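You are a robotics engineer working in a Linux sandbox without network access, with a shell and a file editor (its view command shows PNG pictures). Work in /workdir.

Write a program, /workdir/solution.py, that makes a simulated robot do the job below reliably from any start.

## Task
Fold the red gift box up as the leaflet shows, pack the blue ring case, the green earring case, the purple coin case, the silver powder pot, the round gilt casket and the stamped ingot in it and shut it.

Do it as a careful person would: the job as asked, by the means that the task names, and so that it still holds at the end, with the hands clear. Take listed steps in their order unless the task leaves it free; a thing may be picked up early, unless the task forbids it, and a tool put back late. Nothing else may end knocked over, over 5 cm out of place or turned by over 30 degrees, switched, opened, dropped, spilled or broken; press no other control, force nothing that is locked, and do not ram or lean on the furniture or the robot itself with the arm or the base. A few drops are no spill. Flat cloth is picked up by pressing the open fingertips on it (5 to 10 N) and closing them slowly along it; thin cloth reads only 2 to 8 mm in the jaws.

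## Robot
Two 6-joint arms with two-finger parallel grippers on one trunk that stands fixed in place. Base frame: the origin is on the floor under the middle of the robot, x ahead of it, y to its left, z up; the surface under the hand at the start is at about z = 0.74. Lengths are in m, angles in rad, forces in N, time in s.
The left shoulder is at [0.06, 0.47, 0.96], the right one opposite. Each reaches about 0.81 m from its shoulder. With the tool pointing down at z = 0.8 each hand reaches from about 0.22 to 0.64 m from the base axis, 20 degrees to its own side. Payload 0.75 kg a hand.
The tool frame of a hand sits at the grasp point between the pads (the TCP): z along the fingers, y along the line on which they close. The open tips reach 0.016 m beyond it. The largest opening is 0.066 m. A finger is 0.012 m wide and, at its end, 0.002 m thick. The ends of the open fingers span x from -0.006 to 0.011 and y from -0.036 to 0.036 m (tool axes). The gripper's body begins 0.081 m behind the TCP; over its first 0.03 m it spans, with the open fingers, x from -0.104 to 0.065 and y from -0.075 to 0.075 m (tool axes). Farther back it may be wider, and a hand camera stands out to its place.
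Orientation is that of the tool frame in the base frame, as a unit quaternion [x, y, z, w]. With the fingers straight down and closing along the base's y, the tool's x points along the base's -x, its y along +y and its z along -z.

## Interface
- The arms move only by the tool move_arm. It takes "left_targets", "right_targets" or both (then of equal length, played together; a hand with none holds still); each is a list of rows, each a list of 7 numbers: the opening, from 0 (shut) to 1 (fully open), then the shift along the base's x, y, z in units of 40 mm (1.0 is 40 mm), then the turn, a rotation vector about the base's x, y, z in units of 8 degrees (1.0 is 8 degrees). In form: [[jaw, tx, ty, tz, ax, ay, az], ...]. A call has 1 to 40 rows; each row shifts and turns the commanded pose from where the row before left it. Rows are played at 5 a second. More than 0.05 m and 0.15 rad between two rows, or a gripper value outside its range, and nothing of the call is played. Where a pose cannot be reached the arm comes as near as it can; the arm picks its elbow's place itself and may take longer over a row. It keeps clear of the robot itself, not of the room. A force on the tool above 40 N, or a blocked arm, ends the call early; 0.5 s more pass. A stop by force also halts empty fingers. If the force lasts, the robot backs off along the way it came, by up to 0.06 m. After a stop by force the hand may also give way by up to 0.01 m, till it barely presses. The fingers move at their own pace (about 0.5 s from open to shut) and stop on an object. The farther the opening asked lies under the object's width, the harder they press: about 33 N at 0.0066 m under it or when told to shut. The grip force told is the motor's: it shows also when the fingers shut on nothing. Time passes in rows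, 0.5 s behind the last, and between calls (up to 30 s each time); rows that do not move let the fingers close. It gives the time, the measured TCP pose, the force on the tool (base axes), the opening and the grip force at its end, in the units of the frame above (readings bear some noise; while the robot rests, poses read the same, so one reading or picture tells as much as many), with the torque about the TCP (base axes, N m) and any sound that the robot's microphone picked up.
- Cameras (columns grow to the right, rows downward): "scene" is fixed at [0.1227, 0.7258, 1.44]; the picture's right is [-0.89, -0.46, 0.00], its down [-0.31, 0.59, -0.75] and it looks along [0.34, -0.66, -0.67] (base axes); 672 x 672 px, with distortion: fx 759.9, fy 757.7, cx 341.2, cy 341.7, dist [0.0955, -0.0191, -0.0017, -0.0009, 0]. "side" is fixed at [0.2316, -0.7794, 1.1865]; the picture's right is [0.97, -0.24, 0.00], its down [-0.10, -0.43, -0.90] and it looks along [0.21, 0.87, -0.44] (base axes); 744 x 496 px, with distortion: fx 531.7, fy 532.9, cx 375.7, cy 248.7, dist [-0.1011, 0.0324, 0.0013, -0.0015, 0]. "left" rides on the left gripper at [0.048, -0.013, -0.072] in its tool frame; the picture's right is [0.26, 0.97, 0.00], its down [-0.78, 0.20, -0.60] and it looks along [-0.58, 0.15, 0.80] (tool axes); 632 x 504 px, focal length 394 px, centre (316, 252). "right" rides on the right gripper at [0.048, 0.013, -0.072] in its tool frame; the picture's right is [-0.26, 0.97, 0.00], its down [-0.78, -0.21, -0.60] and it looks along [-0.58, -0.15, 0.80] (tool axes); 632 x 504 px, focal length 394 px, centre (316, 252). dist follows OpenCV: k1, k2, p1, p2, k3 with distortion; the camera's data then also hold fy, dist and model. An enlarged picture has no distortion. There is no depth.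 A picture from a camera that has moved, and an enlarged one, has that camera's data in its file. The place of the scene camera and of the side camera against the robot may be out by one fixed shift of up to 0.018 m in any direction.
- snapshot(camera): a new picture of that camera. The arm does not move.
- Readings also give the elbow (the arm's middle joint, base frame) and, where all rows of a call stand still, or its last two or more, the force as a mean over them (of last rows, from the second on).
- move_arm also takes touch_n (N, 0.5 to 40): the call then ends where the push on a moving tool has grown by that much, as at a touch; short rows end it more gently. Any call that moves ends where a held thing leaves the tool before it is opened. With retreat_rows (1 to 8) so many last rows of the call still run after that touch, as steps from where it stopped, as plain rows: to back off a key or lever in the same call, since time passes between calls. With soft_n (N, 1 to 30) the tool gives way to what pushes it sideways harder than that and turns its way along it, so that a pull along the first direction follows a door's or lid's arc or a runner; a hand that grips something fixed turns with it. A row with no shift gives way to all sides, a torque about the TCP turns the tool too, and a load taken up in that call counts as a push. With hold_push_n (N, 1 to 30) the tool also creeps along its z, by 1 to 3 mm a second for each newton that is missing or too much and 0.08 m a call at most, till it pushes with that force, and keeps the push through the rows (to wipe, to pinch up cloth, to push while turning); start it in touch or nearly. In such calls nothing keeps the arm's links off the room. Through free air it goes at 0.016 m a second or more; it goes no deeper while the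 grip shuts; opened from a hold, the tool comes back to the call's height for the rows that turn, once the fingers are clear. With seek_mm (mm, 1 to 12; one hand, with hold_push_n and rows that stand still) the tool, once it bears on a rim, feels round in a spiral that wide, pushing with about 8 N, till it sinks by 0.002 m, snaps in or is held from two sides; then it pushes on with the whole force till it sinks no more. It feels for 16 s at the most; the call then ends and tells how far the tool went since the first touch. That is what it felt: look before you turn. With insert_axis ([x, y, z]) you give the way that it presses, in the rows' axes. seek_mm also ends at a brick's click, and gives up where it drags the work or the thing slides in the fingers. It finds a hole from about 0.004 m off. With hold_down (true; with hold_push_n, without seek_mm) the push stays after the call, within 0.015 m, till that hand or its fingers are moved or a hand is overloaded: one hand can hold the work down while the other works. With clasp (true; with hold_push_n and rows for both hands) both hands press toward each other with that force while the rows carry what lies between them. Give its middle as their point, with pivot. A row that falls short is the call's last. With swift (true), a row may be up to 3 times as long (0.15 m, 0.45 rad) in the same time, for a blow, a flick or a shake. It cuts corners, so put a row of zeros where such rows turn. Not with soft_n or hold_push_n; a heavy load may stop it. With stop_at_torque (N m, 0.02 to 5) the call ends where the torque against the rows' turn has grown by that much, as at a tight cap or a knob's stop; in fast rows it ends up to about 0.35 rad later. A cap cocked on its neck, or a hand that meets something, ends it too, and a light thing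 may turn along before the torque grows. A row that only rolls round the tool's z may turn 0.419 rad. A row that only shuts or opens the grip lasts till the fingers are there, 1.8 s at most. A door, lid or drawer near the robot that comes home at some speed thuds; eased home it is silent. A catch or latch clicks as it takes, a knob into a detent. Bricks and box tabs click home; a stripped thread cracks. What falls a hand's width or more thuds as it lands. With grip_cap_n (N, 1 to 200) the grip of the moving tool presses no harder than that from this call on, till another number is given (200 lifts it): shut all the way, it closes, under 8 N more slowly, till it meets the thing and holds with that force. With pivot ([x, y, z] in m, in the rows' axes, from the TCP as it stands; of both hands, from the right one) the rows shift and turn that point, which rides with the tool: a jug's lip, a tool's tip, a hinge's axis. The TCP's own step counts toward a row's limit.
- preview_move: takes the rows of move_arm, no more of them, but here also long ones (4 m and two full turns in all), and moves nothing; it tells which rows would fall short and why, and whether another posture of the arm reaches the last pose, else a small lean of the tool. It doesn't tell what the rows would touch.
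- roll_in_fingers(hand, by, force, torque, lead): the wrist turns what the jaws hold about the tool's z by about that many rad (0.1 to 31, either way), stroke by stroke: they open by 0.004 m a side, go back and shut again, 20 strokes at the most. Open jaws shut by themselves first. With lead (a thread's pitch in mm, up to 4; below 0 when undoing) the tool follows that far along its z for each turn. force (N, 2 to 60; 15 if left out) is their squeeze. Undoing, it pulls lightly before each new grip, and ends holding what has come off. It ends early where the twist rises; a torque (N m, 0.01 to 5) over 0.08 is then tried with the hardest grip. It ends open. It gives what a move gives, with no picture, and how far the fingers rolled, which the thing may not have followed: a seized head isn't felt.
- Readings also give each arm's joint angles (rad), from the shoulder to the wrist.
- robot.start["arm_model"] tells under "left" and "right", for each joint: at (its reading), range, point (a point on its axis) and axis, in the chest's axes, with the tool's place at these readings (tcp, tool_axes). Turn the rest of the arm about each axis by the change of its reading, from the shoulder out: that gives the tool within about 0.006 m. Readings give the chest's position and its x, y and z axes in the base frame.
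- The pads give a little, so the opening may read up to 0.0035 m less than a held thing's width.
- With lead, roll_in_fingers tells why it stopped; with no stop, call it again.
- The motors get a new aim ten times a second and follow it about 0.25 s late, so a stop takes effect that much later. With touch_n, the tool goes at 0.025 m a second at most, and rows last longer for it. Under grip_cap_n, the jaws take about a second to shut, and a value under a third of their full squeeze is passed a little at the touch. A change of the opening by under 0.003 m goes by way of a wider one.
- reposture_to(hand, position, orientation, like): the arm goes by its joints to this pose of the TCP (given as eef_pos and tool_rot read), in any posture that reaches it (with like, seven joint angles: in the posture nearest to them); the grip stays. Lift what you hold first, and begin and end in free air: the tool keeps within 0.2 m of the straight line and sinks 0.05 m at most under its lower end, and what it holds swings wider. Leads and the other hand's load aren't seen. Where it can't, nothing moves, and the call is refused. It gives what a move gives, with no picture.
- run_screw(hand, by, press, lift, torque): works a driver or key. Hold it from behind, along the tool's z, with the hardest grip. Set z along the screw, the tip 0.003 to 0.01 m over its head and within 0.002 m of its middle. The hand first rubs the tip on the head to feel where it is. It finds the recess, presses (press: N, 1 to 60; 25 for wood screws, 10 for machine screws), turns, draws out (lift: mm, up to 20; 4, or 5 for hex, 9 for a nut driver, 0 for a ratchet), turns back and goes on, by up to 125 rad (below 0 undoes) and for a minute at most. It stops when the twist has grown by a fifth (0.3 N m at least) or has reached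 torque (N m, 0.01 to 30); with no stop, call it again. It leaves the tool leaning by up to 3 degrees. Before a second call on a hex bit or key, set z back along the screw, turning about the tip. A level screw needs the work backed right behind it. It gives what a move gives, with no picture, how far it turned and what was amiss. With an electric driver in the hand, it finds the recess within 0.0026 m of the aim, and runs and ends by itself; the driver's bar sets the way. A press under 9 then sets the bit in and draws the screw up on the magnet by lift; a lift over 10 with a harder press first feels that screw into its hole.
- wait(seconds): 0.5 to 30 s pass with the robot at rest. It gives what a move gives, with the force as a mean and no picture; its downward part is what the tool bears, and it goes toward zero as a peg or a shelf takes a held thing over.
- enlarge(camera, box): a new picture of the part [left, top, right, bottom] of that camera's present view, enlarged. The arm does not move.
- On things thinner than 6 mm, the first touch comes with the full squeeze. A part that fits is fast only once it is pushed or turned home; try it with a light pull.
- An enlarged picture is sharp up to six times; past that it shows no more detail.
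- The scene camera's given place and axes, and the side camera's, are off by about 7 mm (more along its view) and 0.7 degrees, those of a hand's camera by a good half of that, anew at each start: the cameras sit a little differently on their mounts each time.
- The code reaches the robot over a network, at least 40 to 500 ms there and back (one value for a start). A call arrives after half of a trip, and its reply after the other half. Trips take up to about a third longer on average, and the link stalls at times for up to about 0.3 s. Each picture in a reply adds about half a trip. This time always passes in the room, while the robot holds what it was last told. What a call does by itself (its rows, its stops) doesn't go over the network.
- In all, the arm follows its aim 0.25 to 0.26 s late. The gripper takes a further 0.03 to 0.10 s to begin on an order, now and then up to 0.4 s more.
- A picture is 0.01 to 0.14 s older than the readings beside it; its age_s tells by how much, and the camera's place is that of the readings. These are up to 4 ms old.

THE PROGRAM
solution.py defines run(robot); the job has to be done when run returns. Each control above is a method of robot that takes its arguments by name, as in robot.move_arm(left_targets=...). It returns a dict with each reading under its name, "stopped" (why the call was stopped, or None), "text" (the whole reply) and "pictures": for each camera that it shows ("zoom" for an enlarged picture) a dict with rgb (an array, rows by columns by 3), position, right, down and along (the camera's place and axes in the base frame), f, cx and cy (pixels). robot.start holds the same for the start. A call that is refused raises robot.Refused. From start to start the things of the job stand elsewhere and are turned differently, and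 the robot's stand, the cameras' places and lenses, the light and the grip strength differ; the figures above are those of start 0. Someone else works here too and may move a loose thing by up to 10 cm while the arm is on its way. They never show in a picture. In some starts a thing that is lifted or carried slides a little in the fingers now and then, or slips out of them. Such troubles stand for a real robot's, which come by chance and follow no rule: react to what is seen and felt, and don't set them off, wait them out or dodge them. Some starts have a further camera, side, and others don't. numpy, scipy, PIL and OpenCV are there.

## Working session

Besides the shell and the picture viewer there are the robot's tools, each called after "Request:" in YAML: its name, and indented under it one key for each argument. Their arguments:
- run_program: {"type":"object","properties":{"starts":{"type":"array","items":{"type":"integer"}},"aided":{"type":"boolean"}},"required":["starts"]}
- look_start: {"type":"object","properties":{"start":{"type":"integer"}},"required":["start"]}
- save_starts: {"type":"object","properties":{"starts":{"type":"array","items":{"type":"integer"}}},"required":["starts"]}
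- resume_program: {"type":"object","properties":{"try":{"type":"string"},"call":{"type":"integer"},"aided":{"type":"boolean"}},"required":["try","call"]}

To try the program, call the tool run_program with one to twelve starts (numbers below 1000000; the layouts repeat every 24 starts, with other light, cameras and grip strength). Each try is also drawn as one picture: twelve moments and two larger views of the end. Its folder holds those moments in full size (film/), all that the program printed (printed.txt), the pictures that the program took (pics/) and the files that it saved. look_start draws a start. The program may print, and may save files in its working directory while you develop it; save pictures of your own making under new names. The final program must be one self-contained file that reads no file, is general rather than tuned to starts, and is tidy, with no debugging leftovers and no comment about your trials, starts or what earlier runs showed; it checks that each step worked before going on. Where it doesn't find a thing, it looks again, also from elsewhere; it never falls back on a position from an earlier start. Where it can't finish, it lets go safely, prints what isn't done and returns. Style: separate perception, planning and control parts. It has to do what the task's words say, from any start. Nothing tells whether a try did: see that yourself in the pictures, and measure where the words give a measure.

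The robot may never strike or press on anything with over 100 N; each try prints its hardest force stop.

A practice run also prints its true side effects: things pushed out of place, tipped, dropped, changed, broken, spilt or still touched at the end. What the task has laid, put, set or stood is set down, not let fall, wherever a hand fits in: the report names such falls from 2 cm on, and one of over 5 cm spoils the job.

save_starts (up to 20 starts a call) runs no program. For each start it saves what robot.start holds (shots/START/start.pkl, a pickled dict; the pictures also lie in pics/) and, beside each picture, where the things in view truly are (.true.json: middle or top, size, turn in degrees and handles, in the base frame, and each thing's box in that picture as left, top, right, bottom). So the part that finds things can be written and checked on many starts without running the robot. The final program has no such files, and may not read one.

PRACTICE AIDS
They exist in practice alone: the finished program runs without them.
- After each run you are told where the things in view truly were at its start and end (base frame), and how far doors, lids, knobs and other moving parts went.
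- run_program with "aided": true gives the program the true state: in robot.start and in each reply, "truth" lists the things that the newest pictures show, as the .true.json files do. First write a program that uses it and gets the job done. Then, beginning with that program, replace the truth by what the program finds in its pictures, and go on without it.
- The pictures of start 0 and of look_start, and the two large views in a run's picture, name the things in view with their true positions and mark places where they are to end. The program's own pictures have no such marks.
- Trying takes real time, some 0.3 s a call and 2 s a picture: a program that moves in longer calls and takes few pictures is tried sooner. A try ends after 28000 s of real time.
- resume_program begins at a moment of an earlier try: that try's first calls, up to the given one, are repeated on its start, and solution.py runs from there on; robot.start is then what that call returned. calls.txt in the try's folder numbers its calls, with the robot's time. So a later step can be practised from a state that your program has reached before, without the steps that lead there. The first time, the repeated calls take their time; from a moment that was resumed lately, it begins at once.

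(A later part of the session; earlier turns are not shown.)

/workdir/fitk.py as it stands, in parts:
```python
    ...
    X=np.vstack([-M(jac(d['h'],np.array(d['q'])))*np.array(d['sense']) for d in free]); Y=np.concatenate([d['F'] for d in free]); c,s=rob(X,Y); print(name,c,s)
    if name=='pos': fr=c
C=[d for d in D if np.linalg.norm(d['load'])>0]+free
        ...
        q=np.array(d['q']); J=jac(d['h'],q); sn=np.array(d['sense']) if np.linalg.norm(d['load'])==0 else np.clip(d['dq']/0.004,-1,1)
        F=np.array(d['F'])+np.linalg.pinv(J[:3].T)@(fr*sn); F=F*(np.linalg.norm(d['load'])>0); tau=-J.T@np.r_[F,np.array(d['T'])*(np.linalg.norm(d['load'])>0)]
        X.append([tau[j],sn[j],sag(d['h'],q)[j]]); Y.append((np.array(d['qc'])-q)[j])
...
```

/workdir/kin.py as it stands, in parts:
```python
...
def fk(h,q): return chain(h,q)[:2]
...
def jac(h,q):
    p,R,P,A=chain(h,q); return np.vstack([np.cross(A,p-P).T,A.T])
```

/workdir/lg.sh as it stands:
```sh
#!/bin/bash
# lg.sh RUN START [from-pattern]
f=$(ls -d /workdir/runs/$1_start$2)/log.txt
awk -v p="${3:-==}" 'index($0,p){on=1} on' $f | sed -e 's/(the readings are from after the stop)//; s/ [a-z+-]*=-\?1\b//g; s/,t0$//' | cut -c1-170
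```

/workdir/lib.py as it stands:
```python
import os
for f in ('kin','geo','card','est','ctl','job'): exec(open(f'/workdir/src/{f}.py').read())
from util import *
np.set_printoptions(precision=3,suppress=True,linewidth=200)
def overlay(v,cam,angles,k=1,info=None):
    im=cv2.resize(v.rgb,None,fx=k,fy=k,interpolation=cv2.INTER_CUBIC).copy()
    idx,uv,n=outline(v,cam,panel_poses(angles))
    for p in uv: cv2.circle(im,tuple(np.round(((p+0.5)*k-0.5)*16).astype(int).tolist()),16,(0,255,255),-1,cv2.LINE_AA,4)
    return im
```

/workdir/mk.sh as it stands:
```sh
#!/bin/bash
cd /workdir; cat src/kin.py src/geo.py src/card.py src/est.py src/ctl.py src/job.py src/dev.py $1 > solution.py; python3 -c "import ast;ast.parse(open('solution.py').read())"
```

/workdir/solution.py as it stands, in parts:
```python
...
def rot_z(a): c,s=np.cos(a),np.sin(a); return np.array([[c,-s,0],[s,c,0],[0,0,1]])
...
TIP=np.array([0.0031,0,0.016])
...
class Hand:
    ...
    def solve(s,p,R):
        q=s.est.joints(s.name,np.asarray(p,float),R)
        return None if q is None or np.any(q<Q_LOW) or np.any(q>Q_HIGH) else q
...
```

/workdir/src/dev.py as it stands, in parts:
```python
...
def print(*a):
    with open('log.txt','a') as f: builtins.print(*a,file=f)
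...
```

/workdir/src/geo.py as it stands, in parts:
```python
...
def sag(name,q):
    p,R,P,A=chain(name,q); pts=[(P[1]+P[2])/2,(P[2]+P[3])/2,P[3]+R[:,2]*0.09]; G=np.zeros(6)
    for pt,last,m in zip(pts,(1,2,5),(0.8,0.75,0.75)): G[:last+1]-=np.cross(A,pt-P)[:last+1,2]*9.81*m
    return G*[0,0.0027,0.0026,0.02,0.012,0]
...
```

```bash
cd /workdir; sed -i "s/if name=='pos': fr=c/if name=='full': fr=c; MM=M/; s/np.linalg.pinv(J\[:3\].T)@(fr\*sn)/MM(J)@(fr*sn)/" fitk.py; cat >> fitk.py <<'EOF'
np.set_printoptions(precision=1,suppress=True,linewidth=220,formatter={'float':lambda x:f'{x:6.1f}'})
for d in [d for d in D if np.linalg.norm(d['load'])>0 and d['h']=='right'][:40]:
    q=np.array(d['q']); J=jac(d['h'],q); sn=np.clip(d['dq']/0.004,-1,1); F=np.array(d['F'])+MM(J)@(fr*sn); tau=-J.T@np.r_[F,d['T']]
    p,R=fk(d['h'],np.array(d['qc'])); p1,R1=fk(d['h'],q)
    print(f"{d['tag']:7s}",(np.array(d['qc'])-q+sag(d['h'],q))*1000,tau,F,(p-p1)*1000)
EOF
python3 fitk.py "01[12]"
```

```text
176 71
pos [-0.269  1.284  2.534  0.977 -0.227  0.   ] 2.780533986173523
pos3 [-0.075  1.034  1.76   0.     0.     0.   ] 2.523203062291888
full [-0.004  1.355  1.141 -0.013  0.02   0.016] 1.0044374997348018
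0 kp 73 dead 1.5 sag 0.0 res 3.2
1 kp 274 dead 9.1 sag -0.82 res 5.3
2 kp 317 dead 7.9 sag -1.04 res 4.1
3 kp 66 dead 1.8 sag -1.71 res 4.7
4 kp 556 dead 2.3 sag -0.1 res 5.2
5 kp 14 dead 2.5 sag 0.0 res 7.0
press   [   2.1   46.6   13.8    3.6   11.4    9.9] [   0.1    8.8    5.1    0.2    1.2    0.2] [   1.0    0.8   17.1] [  -8.0   -7.5  -15.3]
shut    [  -7.4   46.6    4.1   -2.1   -2.1    8.2] [  -1.0    9.9    2.9   -0.0   -0.5    0.1] [  -6.5   -5.3   23.1] [   0.4   -5.5  -12.8]
turn13  [ -30.0   52.2   -1.3   -7.2   -2.5  -26.4] [  -1.5   10.5    4.1   -0.9   -0.8   -0.1] [  -5.1   -1.0   22.3] [  10.1  -11.5  -13.9]
turn27  [ -15.1   33.0    6.7  -17.0   -7.5   -5.7] [  -1.2    6.9    4.0   -1.8   -0.1   -0.1] [   1.0    5.5   12.6] [   6.2   -7.5   -6.7]
turn40  [ -40.9   79.6  -40.6  -32.8   -3.4   -5.0] [  -2.2   12.7    5.5   -2.8   -1.8   -0.2] [  -1.2    5.7   24.8] [  18.9  -17.1  -21.0]
press   [ -25.4   68.0   29.7  -33.9  -12.7  -30.5] [  -1.2   20.5   12.8   -2.2    2.2   -0.3] [  11.8   10.5   31.9] [  -1.4  -24.6  -32.6]
shut    [ -28.6   47.1   29.4  -22.8   -7.7  -22.3] [  -2.0   11.6    1.9   -1.5   -3.9   -0.2] [ -17.0   -6.8   27.1] [   2.0  -22.4  -20.3]
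turn8   [ -25.1   44.9   18.0  -14.5   -4.9   -6.5] [  -1.6   10.6    1.0   -0.7   -3.0   -0.2] [ -17.0   -7.9   25.6] [   3.2  -17.6  -15.9]
turn24  [  -7.8   34.9   23.4   13.3   10.9   -1.4] [  -0.6    9.3    4.5    0.4    0.5    0.0] [  -2.3   -0.2   17.9] [  -6.6   -9.7  -13.6]
free    [   7.2    3.0   -0.7    4.0    3.7   -0.6] [   0.7    0.7   -0.1    0.2   -0.1    0.1] [  -0.9   -2.4    1.6] [   2.3    7.1   12.2]
press   [   4.3   47.5   26.2   22.6   13.7   15.9] [   0.3   10.1    7.7    0.7    2.6    0.4] [   4.8    4.9   18.4] [ -13.7  -11.9  -18.0]
shut    [   6.3   46.1   17.0    4.1   10.0   24.9] [   0.3   11.2    7.4    0.7    1.9    0.3] [   3.6    3.2   22.7] [ -10.0   -8.3  -15.4]
turn8   [  -3.0   45.6   18.7    5.5    6.0  -10.6] [  -0.1   10.6    6.4   -0.2    1.2    0.1] [   1.2    2.3   21.5] [  -7.6   -8.9  -14.7]
turn24  [ -17.4   47.6   14.7  -20.7    7.0   15.1] [   1.3   12.7   10.5   -1.5    2.6    0.2] [  10.9    9.6   20.9] [  -0.8  -14.2  -14.9]
free    [  -0.8    6.7   -6.9   -0.5    1.9   -5.7] [  -0.3   -0.9   -0.7    0.3   -0.1    0.1] [  -0.9   -0.3   -1.7] [   4.7    4.8    8.4]
press   [   7.9   50.8   18.7   10.0    3.5    7.9] [   0.7   11.9    7.0    0.6    1.5    0.1] [   2.3    1.6   18.8] [ -10.9   -5.1  -19.1]
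shut    [   2.5   50.5    8.3    6.6    7.2    6.8] [   0.4   10.7    5.9    0.3    1.0    0.0] [   0.9    0.1   17.6] [  -6.3   -4.6  -16.1]
turn13  [   5.3   41.2   10.5   -5.2   12.1    6.9] [   2.3   14.1   13.3   -0.8    7.8    0.0] [  25.9   31.7   10.5] [  -6.5   -3.8  -10.5]
press   [   6.1   48.1   19.8   11.5   12.3   16.0] [   0.5   10.1    6.1    0.4    1.1    0.3] [   3.4    2.8   16.9] [ -11.1   -7.1  -18.0]
shut    [  -1.0   42.5   18.5    5.9   -2.9   13.2] [   0.6   11.5    8.2    0.3    2.4    0.1] [   6.0    7.4   17.0] [  -4.4   -5.7  -14.4]
turn13  [ -22.7   46.1    9.1   -6.5    0.1   -5.0] [  -1.0   10.0    5.9   -0.7    1.0   -0.0] [   0.8    4.7   15.8] [   7.8  -11.3  -13.5]
press   [ -20.9   55.8   23.3  -19.8  -12.4  -12.1] [  -0.8   18.0   12.5   -0.9    4.0   -0.2] [  14.4   10.7   24.3] [  -0.3  -17.8  -23.6]
shut    [ -14.0   32.6   30.8  -10.2   -0.6   -9.4] [  -1.7    7.9    2.4   -0.7   -1.6   -0.0] [  -8.3   -1.6   16.5] [  -2.8  -12.5  -12.2]
turn8   [   4.2   30.0   23.8   -3.3    9.7  -11.2] [   0.5    8.4    4.9   -0.2    0.7   -0.2] [   2.9    1.0   14.4] [  -8.4   -2.8   -9.9]
turn24  [  -0.3   24.0   11.0    2.5    4.1    2.0] [  -0.3    5.4    0.7    0.1   -0.7    0.0] [  -7.4   -4.1   12.7] [  -1.9   -1.6   -3.3]
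free    [   2.4    0.4    2.3    7.6   -2.3   -4.1] [   0.1    1.7    2.5    0.1    0.9   -0.1] [   5.4    3.5    1.2] [   3.9    5.6   13.3]
press   [   8.6   48.4   21.1   -5.8    9.8    0.8] [   0.7    8.7    3.8   -0.1    0.4   -0.1] [  -0.0   -2.9   20.8] [ -10.9  -10.3  -17.6]
shut    [ -20.7   46.1   12.4  -11.8   -2.3   -6.3] [  -1.7   10.2    4.8   -0.6    0.4   -0.0] [  -4.2    0.7   24.4] [   3.9  -12.5  -14.2]
turn8   [ -16.2   38.1    9.1  -13.6    3.9    8.3] [  -1.4    7.5    6.3   -1.0    1.3    0.1] [   2.9    8.8   13.6] [   2.4  -10.0  -10.1]
free    [ -18.1   15.5   -5.8  -12.3   -6.7   -0.5] [  -1.1    2.2   -1.6   -0.3   -1.7   -0.1] [  -7.0   -5.4    8.8] [  12.0   -1.2    3.4]
press   [ -21.1   74.1   18.8  -40.2    0.2  -25.7] [  -0.7   20.4   13.9   -2.1    3.0   -0.4] [  16.1   12.8   30.5] [  -2.5  -23.7  -33.2]
shut    [ -22.3   50.6   27.2  -20.5   -2.8  -22.1] [  -2.3   12.9    5.2   -1.5   -1.4   -0.2] [  -5.7    1.1   25.3] [  -0.8  -19.6  -21.7]
turn8   [ -10.0   45.5   27.2  -16.3    7.1  -16.3] [  -1.2   11.2    5.5   -0.9    0.1   -0.4] [  -2.0    1.8   21.1] [  -5.8  -13.8  -19.6]
turn24  [ -16.4   39.2   13.5   -1.2    3.6    1.7] [  -0.9    8.6    2.0    0.1   -0.8   -0.0] [  -9.1   -4.4   19.4] [   0.7  -11.7  -12.4]
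free    [   8.9    1.5   -2.6   -3.3    1.7   10.8] [   0.5    0.8    0.2    0.2   -0.0    0.1] [  -0.5   -1.8    1.7] [   3.0    8.5   14.2]
press   [   5.9   52.2   20.9   20.9   25.0   24.6] [   0.5   10.6    9.2    0.9    3.2    0.5] [   7.3    8.1   18.1] [ -14.0  -12.8  -19.7]
shut    [   2.2   52.8   20.7    5.6   21.4   34.7] [  -0.1   12.7    9.2    0.6    2.7    0.4] [   4.4    6.1   24.4] [ -11.2  -13.8  -19.8]
turn8   [  -4.9   53.6   19.7    0.8   15.4   13.2] [  -0.5   10.4    7.6   -0.4    2.0    0.2] [   3.0    6.2   19.0] [  -8.9  -12.9  -18.9]
turn24  [ -29.3   59.6   16.8  -31.3    1.2  -30.3] [  -2.0   12.2    7.4   -2.1    0.4   -0.2] [  -0.8    7.7   24.5] [   3.6  -20.6  -21.5]
turn40  [ -58.3   77.3   13.4  -51.4  -10.1  -41.4] [  -4.2   15.0    6.7   -3.8   -2.1   -0.3] [  -5.7    8.3   32.6] [  14.3  -32.1  -30.3]
```

```bash
cd /workdir
python3 - <<'EOF'
from lib import *
for s,yaw in((17,-8.5),(10,-8.4),(20,-2)):
  RB=rot_z(np.radians(yaw))
  for l in open(f'runs/012_start{s}/data.jsonl'):
    d=json.loads(l)
    if d['tag'] not in('press','shut','turn8','turn24','turn40'): continue
    q=np.array(d['q']); p,R=fk(d['h'],q); J=jac(d['h'],q); F=np.array(d['F'])+np.linalg.solve(J@J.T+1e-4*np.eye(6),J)[:3]@(np.array([0,1.36,1.14,0,0,0])*d['sense'])
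    y=R[:,1]*(1 if R[2,1]<0 or abs(R[2,1])<0.1 else -1)
    out=[]
    for sg in(1,-1):
        tip=R@(TIP+[0,sg*0.026,0]); out.append((RB.T@(np.array(d['T'])-np.cross(tip,F)))[1])
    print(s,d['h'][0],d['tag'],np.round(RB.T@F),np.round(RB.T@d['T'],2),np.round(out,2))
EOF
```

```text
17 r press [10. 12. 31.] [-0.33  1.58 -0.17] [0.92 2.53]
17 r shut [-6.  0. 25.] [-0.33  0.88 -0.1 ] [0.12 1.44]
17 r turn8 [-2.  1. 21.] [-0.22  0.9  -0.29] [0.37 1.47]
17 r turn24 [-8. -6. 19.] [-0.32  0.07 -0.17] [-0.48  0.61]
17 r press [ 6. 10. 18.] [-0.07 -0.84  0.3 ] [-1.17 -0.26]
17 r shut [ 4.  8. 22.] [-0.13 -0.8   0.22] [-1.28 -0.14]
17 r turn8 [ 2.  7. 19.] [ 0.08 -0.87  0.07] [-1.37 -0.38]
17 r turn24 [-2.  8. 24.] [-0.16 -0.76 -0.3 ] [-1.51 -0.36]
17 r turn40 [-7.  7. 33.] [-0.28 -0.55 -0.18] [-1.54 -0.31]
17 r shut [-0. -0. -2.] [-0.13  0.09 -0.01] [0.14 0.04]
17 r turn8 [ 2.  6. 13.] [ 0.05 -0.14 -0.03] [-0.48  0.21]
17 r turn24 [-8.  3. 26.] [-0.16  0.05 -0.08] [-0.79  0.37]
17 r turn40 [11. 15.  0.] [-0.1   0.17  0.03] [0.17 0.48]
17 r shut [-3. -3. 22.] [-0.12 -0.58 -0.07] [-1.2  -0.07]
17 l press [ 4. -3. 27.] [ 0.2   0.85 -0.09] [1.64 0.28]
17 l shut [-3.  1. 27.] [-0.11 -0.57  0.23] [ 0.12 -1.26]
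17 l turn8 [-4.  1. 26.] [-0.04 -0.65  0.29] [-0.1  -1.43]
17 l turn24 [ 17. -13.  -2.] [0.03 0.05 0.05] [0.4  0.24]
17 l turn40 [ 7. -9. 17.] [-0.19 -0.06  0.08] [ 0.35 -0.57]
17 l shut [-3.  3. 20.] [-0.03 -0.52  0.3 ] [-0.03 -1.08]
17 l turn8 [ 1.  3. 18.] [ 0.13 -0.64  0.1 ] [-0.19 -1.13]
17 l turn24 [-6.  3. 24.] [ 0.14 -0.41  0.2 ] [-0.1  -1.16]
17 l turn40 [-6.  1. 29.] [ 0.07 -0.01 -0.06] [ 0.21 -0.89]
17 l shut [ 2. -0. -3.] [ 0.06 -0.06 -0.05] [-0.1   0.04]
10 r press [-3.  2. 32.] [-0.19  1.31 -0.16] [0.41 2.06]
10 r shut [-16.  -9.  27.] [ 0.04  0.69 -0.15] [-0.27  1.11]
10 r turn8 [-16. -10.  26.] [-0.09  0.42 -0.12] [-0.49  0.95]
10 r turn24 [-2. -0. 18.] [-0.27  0.06 -0.07] [-0.32  0.59]
10 r press [ 0. -2. 19.] [ 0.19 -0.9   0.22] [-1.37 -0.4 ]
10 r shut [ 3.  4. 22.] [-0.2  -0.82  0.18] [-1.33 -0.18]
10 r turn8 [ 1.  2. 21.] [ 0.02 -1.04 -0.08] [-1.63 -0.53]
10 r turn24 [ 9. 11. 21.] [ 0.27 -0.75  0.03] [-1.32 -0.13]
10 l press [-1.  1. 26.] [-0.09  0.42  0.07] [ 1.1  -0.25]
10 l shut [-1. -2. 32.] [ 0.43 -0.39  0.12] [ 0.45 -1.21]
10 l turn8 [10. -9.  1.] [0.13 0.04 0.07] [0.22 0.18]
10 l turn24 [  9. -10.  14.] [-0.06 -0.15  0.07] [ 0.34 -0.53]
20 r press [10.  6. -1.] [ 0.03 -0.27 -0.07] [-0.07 -0.14]
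20 r shut [-13.  -7.   0.] [-0.01 -0.21 -0.12] [-0.38 -0.43]
20 r turn8 [-6. -1. 31.] [ 0.18  0.18 -0.25] [-0.62  0.97]
20 r press [ 4.  3. 33.] [-0.42 -1.16  0.15] [-1.86 -0.19]
20 r shut [ 6.  4. 27.] [ 0.05 -0.69  0.  ] [-1.21  0.13]
20 r turn8 [ 9.  7. 22.] [-0.09 -0.34  0.08] [-0.84  0.36]
20 r turn24 [ 6. 10. 22.] [ 0.01  0.27 -0.09] [-0.33  0.84]
20 l press [ 3. -3. 25.] [-0.01 -0.98 -0.09] [-0.28 -1.55]
20 l shut [ 7. -8. 24.] [ 0.03 -0.86 -0.17] [-0.11 -1.34]
20 l turn8 [ 1. -5. 25.] [ 0.   -1.    0.07] [-0.41 -1.71]
20 l turn24 [-7. -4. 32.] [ 0.21 -0.82  0.31] [-0.43 -1.84]
20 l turn40 [ 14. -12.   1.] [0.15 0.14 0.01] [0.52 0.15]
20 l shut [-4.  3. 23.] [ 0.1  -0.52  0.19] [-0.  -1.2]
20 l turn8 [ 1.  1. 19.] [-0.05 -0.8   0.06] [-0.36 -1.34]
20 l turn24 [-7.  0. 27.] [ 0.3  -0.55  0.24] [-0.25 -1.41]
20 l turn40 [ 17. -12.   1.] [ 0.12  0.06 -0.02] [0.53 0.05]
20 l shut [ 2. -1. 23.] [0.24 0.24 0.14] [ 0.86 -0.35]
```

```bash
cd /workdir && ls && wc -l src/*.py e7.py
```

```text
cal1.py
cal2.py
cal3.py
cal4.py
cal5.py
e1.py
e2.py
e3.py
e4.py
e5.py
e6.py
e7.py
exlib.py
fitarm.py
fitfr.py
fitk.py
fitk2.py
kin.py
last.sh
lg.sh
lib.py
mk.sh
mz.py
pics
runs
shots
solution.py
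src
start0
t1.py
tmp
util.py
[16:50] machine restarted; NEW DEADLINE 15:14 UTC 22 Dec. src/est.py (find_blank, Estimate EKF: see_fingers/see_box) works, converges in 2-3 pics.
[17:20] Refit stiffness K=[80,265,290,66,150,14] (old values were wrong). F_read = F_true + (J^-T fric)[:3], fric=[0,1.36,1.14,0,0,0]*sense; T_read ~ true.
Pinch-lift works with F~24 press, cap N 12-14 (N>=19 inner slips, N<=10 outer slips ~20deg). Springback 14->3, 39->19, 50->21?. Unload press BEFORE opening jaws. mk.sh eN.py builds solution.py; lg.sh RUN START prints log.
  145 src/card.py
   71 src/ctl.py
   75 src/ctl_old.py
   33 src/dev.py
   82 src/est.py
   15 src/geo.py
   20 src/job.py
   23 src/kin.py
   43 e7.py
  507 total
```

```bash
cd /workdir && cat src/kin.py src/geo.py src/card.py
```

```text
import numpy as np
from scipy.spatial.transform import Rotation as Rot
UPPER,FORE,HAND,KINK=0.3059,0.3001,0.1999,0.1948
Q_LOW=np.array([-3.054,-1.815,0.035,-3.054,-1.832,-3.054]); Q_HIGH=np.array([3.054,1.221,3.106,3.054,2.199,3.054])
def rot_y(a): c,s=np.cos(a),np.sin(a); return np.array([[c,0,s],[0,1,0],[-s,0,c]])
def rot_z(a): c,s=np.cos(a),np.sin(a); return np.array([[c,-s,0],[s,c,0],[0,0,1]])
def chain(h,q):
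    s=1 if h=='left' else -1
    sh=np.array([0.06,0.47*s,0.9598]); R1=rot_z(-s*q[0]); R2=R1@rot_y(q[1]+KINK); el=sh+R2[:,2]*UPPER
    R3=R1@rot_y(q[1]+q[2]); wr=el+R3[:,2]*FORE; R4=R3@rot_z(-s*q[3]); R5=R4@rot_y(q[4]); R=R5@rot_z(-s*q[5])
    return wr+R[:,2]*HAND,R,np.array([sh,sh,el,wr,wr,wr]),np.array([[0,0,-s],R1[:,1],R1[:,1],-s*R3[:,2],R4[:,1],-s*R[:,2]])
def fk(h,q): return chain(h,q)[:2]
def ik(h,p,R):
    s=1 if h=='left' else -1
    w=p-R[:,2]*HAND-[0.06,0.47*s,0.9598]; d=np.linalg.norm(w)
    if d>UPPER+FORE-0.0005: return None
    q0=-s*np.arctan2(w[1],w[0]); a=np.arctan2(np.hypot(w[0],w[1]),w[2])
    b=np.arccos((UPPER**2+d*d-FORE**2)/(2*UPPER*d)); c=np.arccos((FORE**2+d*d-UPPER**2)/(2*FORE*d))
    q1=a-b-KINK; q2=a+c-q1
    M=(rot_z(-s*q0)@rot_y(q1+q2)).T@R
    return np.array([q0,q1,q2,-s*np.arctan2(M[1,2],M[0,2]),np.arccos(np.clip(M[2,2],-1,1)),-s*np.arctan2(M[2,1],-M[2,0])])
def jac(h,q):
    p,R,P,A=chain(h,q); return np.vstack([np.cross(A,p-P).T,A.T])
DEAD=np.array([2.5,11.7,8,3.5,3.5,3.5])*1e-3
def sag(name,q):
    p,R,P,A=chain(name,q); pts=[(P[1]+P[2])/2,(P[2]+P[3])/2,P[3]+R[:,2]*0.09]; G=np.zeros(6)
    for pt,last,m in zip(pts,(1,2,5),(0.8,0.75,0.75)): G[:last+1]-=np.cross(A,pt-P)[:last+1,2]*9.81*m
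    return G*[0,0.0027,0.0026,0.02,0.012,0]
STIFF=np.array([43,265,227,10,37,10.])
def unit(v): v=np.asarray(v,float); return v/np.linalg.norm(v)
def frame(z,y):
    z=unit(z); y=np.asarray(y,float); y=unit(y-z*(y@z)); return np.stack([np.cross(y,z),y,z],1)
def aim(az,pitch,roll=0):
    az,pitch,roll=np.radians([az,pitch,roll])
    z=np.array([np.cos(az)*np.cos(pitch),np.sin(az)*np.cos(pitch),-np.sin(pitch)])
    return frame(z,[-np.sin(az),np.cos(az),0])@rot_z(roll)
def rotvec(R): return Rot.from_matrix(R).as_rotvec()
def turn(v): return Rot.from_rotvec(v).as_matrix()
import cv2
TABLE=0.74
THICK=3.0
def _rect(x0,x1,y0,y1): return [(x0,y0),(x1,y0),(x1,y1),(x0,y1)]
def _mirror(poly,s): return [(s*x,y) for x,y in poly][::s]
def _panels():
    P={'base':(None,(0,0),(1,0),[_rect(-96.6,96.6,-61,69),_rect(-96.6,96.6,-69,-65),_rect(-96.6,-71.5,-65,-61),_rect(-35,35,-65,-61),_rect(71.5,96.6,-65,-61)]),
       'front':('base',(0,-69),(-1,0),[_rect(-98.1,98.1,-117.5,-69)]),
       'top':('front',(0,-116),(-1,0),[_rect(-93,93,-123,-116)]),
       'inner':('top',(0,-123),(-1,0),[[(-91,-169),(91,-169),(93,-123),(-93,-123)],_rect(37,70,-172,-169),_rect(-70,-37,-172,-169)]),
       'back':('base',(0,69),(1,0),[_rect(-96.5,96.5,69,117.1)]),
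       'lid':('back',(0,116),(1,0),[_rect(-92.8,92.8,116,245)]),
       'flap':('lid',(0,244),(1,0),[[(-87,244),(87,244),(75,282.5),(-75,282.5)]])}
    for s,n in((1,'+'),(-1,'-')):
        P['side'+n]=('base',(s*96.6,0),(0,-s),[_mirror(_rect(96.6,143,-67.2,67.2),s)])
        P['fear'+n]=('side'+n,(0,-66),(-1,0),[_mirror([(99.6,-126),(131,-126),(141,-106),(141,-66),(99.6,-66)],s)])
        P['bear'+n]=('side'+n,(0,66),(1,0),[_mirror([(99.6,66),(141,66),(141,101),(131,120),(99.6,120)],s)])
        P['wing'+n]=('lid',(s*92,0),(0,-s),[_mirror([(92,122.6),(100,124),(110,131.3),(119.6,144.3),(130.5,165.3),(130.5,222.3),(92,237.6)],s)])
    return P
PANELS=_panels()
def panel_poses(angles):
    """Rotation and shift (m) of every panel in the box frame, for hinge angles in degrees."""
    out={}
    for name,(parent,at,axis,_) in PANELS.items():
        if parent is None: out[name]=(np.eye(3),np.zeros(3)); continue
        R=turn(np.radians(angles.get(name,0.0))*np.array([*axis,0.0])); c=np.array([*at,THICK/2])/1000
        Rp,tp=out[parent]; out[name]=(Rp@R,tp+Rp@(c-R@c))
    return out
def _slabs():
    slabs=[]; marks=[]
    for k,(name,(_,_,_,polys)) in enumerate(PANELS.items()):
        for poly in polys:
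            a=np.array(poly,float)/1000; b=np.roll(a,-1,0); t=(b-a)/np.linalg.norm(b-a,axis=1)[:,None]
            n=np.c_[t[:,1],-t[:,0],np.zeros(len(a))]
            slabs.append((k,np.vstack([[0,0,1],[0,0,-1],n]),np.r_[THICK/1000,0,np.sum(n[:,:2]*a,1)]))
            for p,q,tt,nn in zip(a,b,t,n):
                m=max(1,int(np.linalg.norm(q-p)/0.004))
                for u in(np.arange(m)+0.5)/m:
                    for z in(0,THICK/1000): marks.append([k,*(p+(q-p)*u),z,*tt,0,*nn])
    return slabs,np.array(marks)
SLABS,MARKS=_slabs()
NAMES=list(PANELS)
def cast(poses,eye,rays):
    """For rays in the box frame: range, panel index (-1 for none) and whether a printed face is hit."""
    best=np.full(len(rays),np.inf); who=np.full(len(rays),-1); face=np.zeros(len(rays),bool)
    for k,n,d in SLABS:
        R,t=poses[NAMES[k]]; N=n@R.T; gap=d+N@t-N@eye; den=rays@N.T
        den[np.abs(den)<1e-12]=1e-12
        hit=gap/den; ins=np.where(den<0,hit,-np.inf); enter=ins.max(1); leave=np.where(den>0,hit,np.inf).min(1)
        ok=(enter<leave)&(enter>0)&(enter<best)
        best[ok]=enter[ok]; who[ok]=k; face[ok]=ins[ok].argmax(1)<2
    return best,who,face
class View:
    """One picture with its lens and its camera's pose (columns of R: right, down, along)."""
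    def __init__(s,pic):
        s.rgb=np.asarray(pic['rgb']); s.f=np.array([pic['f'],pic.get('fy') or pic['f']],float); s.c=np.array([pic['cx'],pic['cy']])-0.5
        s.p=np.array(pic['position'],float); s.R=Rot.from_matrix(np.stack([pic['right'],pic['down'],pic['along']],1)).as_matrix()
        if pic.get('dist') is not None:
            K=np.array([[s.f[0],0,s.c[0]],[0,s.f[1],s.c[1]],[0,0,1]]); s.rgb=cv2.undistort(s.rgb,K,np.asarray(pic['dist'],float))
        im=cv2.GaussianBlur(s.rgb.astype(np.float32),(0,0),0.6); r,g,b=im[...,0],im[...,1],im[...,2]
        s.redness=r-1.25*np.maximum(g,b); s.red=(s.redness>0.14*r)&(r>35)&(g<1.45*b+12)
        s.dark=(im.max(2)<105)&(r<1.35*g+4)
        s.blind=cv2.dilate(cv2.morphologyEx(s.dark.astype(np.uint8),cv2.MORPH_OPEN,np.ones((9,9),np.uint8)),np.ones((9,9),np.uint8))>0
    def pixels(s,P,pose=None):
        R,p=pose or(s.R,s.p); d=(np.asarray(P)-p)@R
        return d[...,:2]/np.maximum(d[...,2:],1e-3)*s.f+s.c
    def rays(s,uv,pose=None):
        R,p=pose or(s.R,s.p); d=np.concatenate([(uv-s.c)/s.f,np.ones(uv.shape[:-1]+(1,))],-1)@R.T
        return d/np.linalg.norm(d,axis=-1,keepdims=True)
    def sample(s,im,uv):
        uv=uv.astype(np.float32); return cv2.remap(im.astype(np.float32),uv[...,0],uv[...,1],cv2.INTER_LINEAR,borderMode=cv2.BORDER_REPLICATE)
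    def inside(s,uv,m=3):
        h,w=s.red.shape; return(uv[...,0]>m)&(uv[...,1]>m)&(uv[...,0]<w-1-m)&(uv[...,1]<h-1-m)
def place_marks(poses,idx,what=slice(1,4)):
    R=np.array([poses[n][0] for n in NAMES]); t=np.array([poses[n][1] for n in NAMES]); k=MARKS[idx,0].astype(int)
    P=np.einsum('nij,nj->ni',R[k],MARKS[idx,what])
    return P+t[k] if what.start==1 else P
def outline(view,pose,poses):
    """The marks that show as a border of red in this view, with their pixels and outward normals."""
    idx=np.arange(len(MARKS)); P=place_marks(poses,idx); uv=view.pixels(P,pose)
    keep=view.inside(uv)&((P-pose[1])@pose[0][:,2]>0.02); idx,P,uv=idx[keep],P[keep],uv[keep]
    t=view.pixels(P+1e-4*place_marks(poses,idx,slice(4,7)),pose)-uv; n=np.c_[t[:,1],-t[:,0]]/(np.linalg.norm(t,axis=1)[:,None]+1e-12)
    o=view.pixels(P+1e-4*place_marks(poses,idx,slice(7,10)),pose)-uv; n*=np.sign(np.sum(o*n,1))[:,None]
    r_in,who,face_in=cast(poses,pose[1],view.rays(uv-0.4*n,pose)); _,_,face_out=cast(poses,pose[1],view.rays(uv+0.4*n,pose)); _,_,face_far=cast(poses,pose[1],view.rays(uv+1.5*n,pose))
    _,_,face_deep=cast(poses,pose[1],view.rays(uv-2*n,pose))
    keep=face_in&face_deep&~face_out&~face_far&(who==MARKS[idx,0])&(np.abs(r_in-np.linalg.norm(P-pose[1],axis=1))<0.003)
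    return idx[keep],uv[keep],n[keep]
def find_edges(view,uv,n,reach,blind=True):
    """Offset along n to the nearest strong fall of redness, and whether one was found."""
    steps=np.arange(-reach-2,reach+2.01,0.5); line=uv[:,None]+steps[None,:,None]*n[:,None]
    red=view.sample(view.redness,line); fall=red[:,:-4]-red[:,4:]; at=steps[2:-2]
    mask=view.sample(view.red,line); ok=(mask[:,:-4]>0.5)&~(blind&(view.sample(view.blind,line)[:,2:-2]>0))&view.inside(line[:,2:-2])
    fall=np.where(ok,fall/np.maximum(red[:,:-4],25),0)
    raw=red[:,:-4]-red[:,4:]; peak=ok&(raw>=np.roll(raw,1,1))&(raw>np.roll(raw,-1,1))&(fall>0.4)&(raw>10); peak[:,[0,-1]]=False
    j=np.where(peak,np.abs(at),1e3).argmin(1).clip(1,len(at)-2); i=np.arange(len(uv)); a,b,c=raw[i,j-1],raw[i,j],raw[i,j+1]
    return at[j]+0.25*np.clip((a-c)/np.minimum(a-2*b+c,-1e-6),-1,1),peak.any(1)
def robust_fit(match,mean,root,u=None,reaches=(14,9,6,4,3,2)):
    """Fits z = mean + root @ u (u standard normal) to picture edges. match(z, reach) gives the misfit function and the count sought."""
    u=np.zeros(len(mean)) if u is None else u; one=np.eye(len(mean))
    for reach in reaches:
        z=mean+root@u; misfit,sought=match(z,reach); r=misfit(z)
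        J=np.stack([(misfit(z+root[:,i]*1e-3)-r)*1e3 for i in range(len(z))],1); du=np.zeros(len(z))
        for _ in range(6):
            e=r+J@du; w=1/(1+(e/(0.3*reach))**2)**2/4
            H=J.T@(J*w[:,None])+one; du=du-np.linalg.solve(H,J.T@(w*e)+du+u)
        u=u+du
    return mean+root@u,root@np.linalg.inv(H)@root.T,int(np.sum(np.abs(r+J@du)<1.2)),int(sought)
def match_card(view,cam,angles,reach):
    idx,uv,n=outline(view,cam,panel_poses(angles))
    if len(idx)==0: return(lambda cam,angles:np.zeros(0)),0
    off,ok=find_edges(view,uv,n,reach); sought=np.sum(view.sample(view.blind,uv[None])==0)
    idx,uv,n=idx[ok],(uv+off[:,None]*n)[ok],n[ok]
    return(lambda cam,angles:np.sum((view.pixels(place_marks(panel_poses(angles),idx),cam)-uv)*n,1)),sought
FINGER=np.array([[8.07,1.78,16],[8.07,0,16],[-1.79,0,16],[13.32,13.15,-10],[-10.98,2.46,-10]])/1000
def finger_marks(opening):
    u=np.linspace(0.12,0.88,10)[:,None]; P=[]; T=[]; inner=[]
    for s in(-1,1):
        V=FINGER*[1,s,1]+[0,s*opening/2,0]
        for i,j in((0,3),(1,2),(2,4)):
            P.append(V[i]+(V[j]-V[i])*u); T.append(unit(V[j]-V[i])+0*u); inner.append(np.array([0.003,s*(opening/2+0.002),0.004])+0*u)
    return np.vstack(P),np.vstack(T),np.vstack(inner)
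def match_fingers(view,cam,opening,reach):
    P,T,inner=finger_marks(opening); uv=view.pixels(P,cam); t=view.pixels(P+1e-4*T,cam)-uv
    n=np.c_[t[:,1],-t[:,0]]/np.linalg.norm(t,axis=1)[:,None]; n*=np.sign(np.sum((view.pixels(inner,cam)-uv)*n,1))[:,None]
    off,ok=find_edges(view,uv,n,reach,blind=False); uv=uv+off[:,None]*n; ok&=view.sample(view.blind,(uv+7*n)[None])[0]>0
    return(lambda cam:np.sum((view.pixels(P[ok],cam)-uv[ok])*n[ok],1)),len(P)
def finger_shift(view,cam,opening):
    """The shift of the camera across its view that best puts the fingers on the dark parts of the picture."""
    P,T,inner=finger_marks(opening); uv=view.pixels(P,cam); t=view.pixels(P+1e-4*T,cam)-uv
    n=np.c_[t[:,1],-t[:,0]]/np.linalg.norm(t,axis=1)[:,None]; n*=np.sign(np.sum((view.pixels(inner,cam)-uv)*n,1))[:,None]
    dark=cv2.GaussianBlur(view.dark.astype(np.float32),(0,0),3); steps=np.arange(-0.012,0.0121,0.0015)
    shifts=np.stack(np.meshgrid(steps,steps,steps[::2]),-1).reshape(-1,3)@cam[0].T; uv=view.pixels(P[None]-shifts[:,None],cam)
    return shifts[np.argmax((view.sample(dark,uv+4*n)-view.sample(dark,uv-4*n)).sum(1))]
def coarse_turn(view,pose,poses,span=7.0):
    """The small turn of the camera (own axes) that lays the model's red best over the picture's."""
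    step=4; seen=np.where(view.blind,0,np.where(view.red,1.0,-1.0))[::step,::step].astype(np.float32)
    h,w=seen.shape; m=24; K=np.array([[view.f[0]/step,0,view.c[0]/step],[0,view.f[1]/step,view.c[1]/step],[0,0,1]])
    uv=np.stack(np.meshgrid(np.arange(-m,w+m),np.arange(-m,h+m)),-1)*float(step)
    model=cv2.GaussianBlur(cast(poses,pose[1],view.rays(uv.reshape(-1,2),pose))[2].reshape(uv.shape[:2]).astype(np.float32),(0,0),1.0)
    Km=K+[[0,0,m],[0,0,m],[0,0,0]]; Ki=np.linalg.inv(K)
    def score(v): return float(np.sum(seen*cv2.warpPerspective(model,Km@turn(np.radians(v))@Ki,(w,h),flags=cv2.INTER_LINEAR|cv2.WARP_INVERSE_MAP)))-0.3*float(v@v)
    best=np.zeros(3)
    for d in(span/2,span/4,span/8,span/16):
        for _ in range(2): best=max((best+d*(np.array(k)-1) for k in np.ndindex(3,3,3)),key=score)
    return np.radians(best)
```

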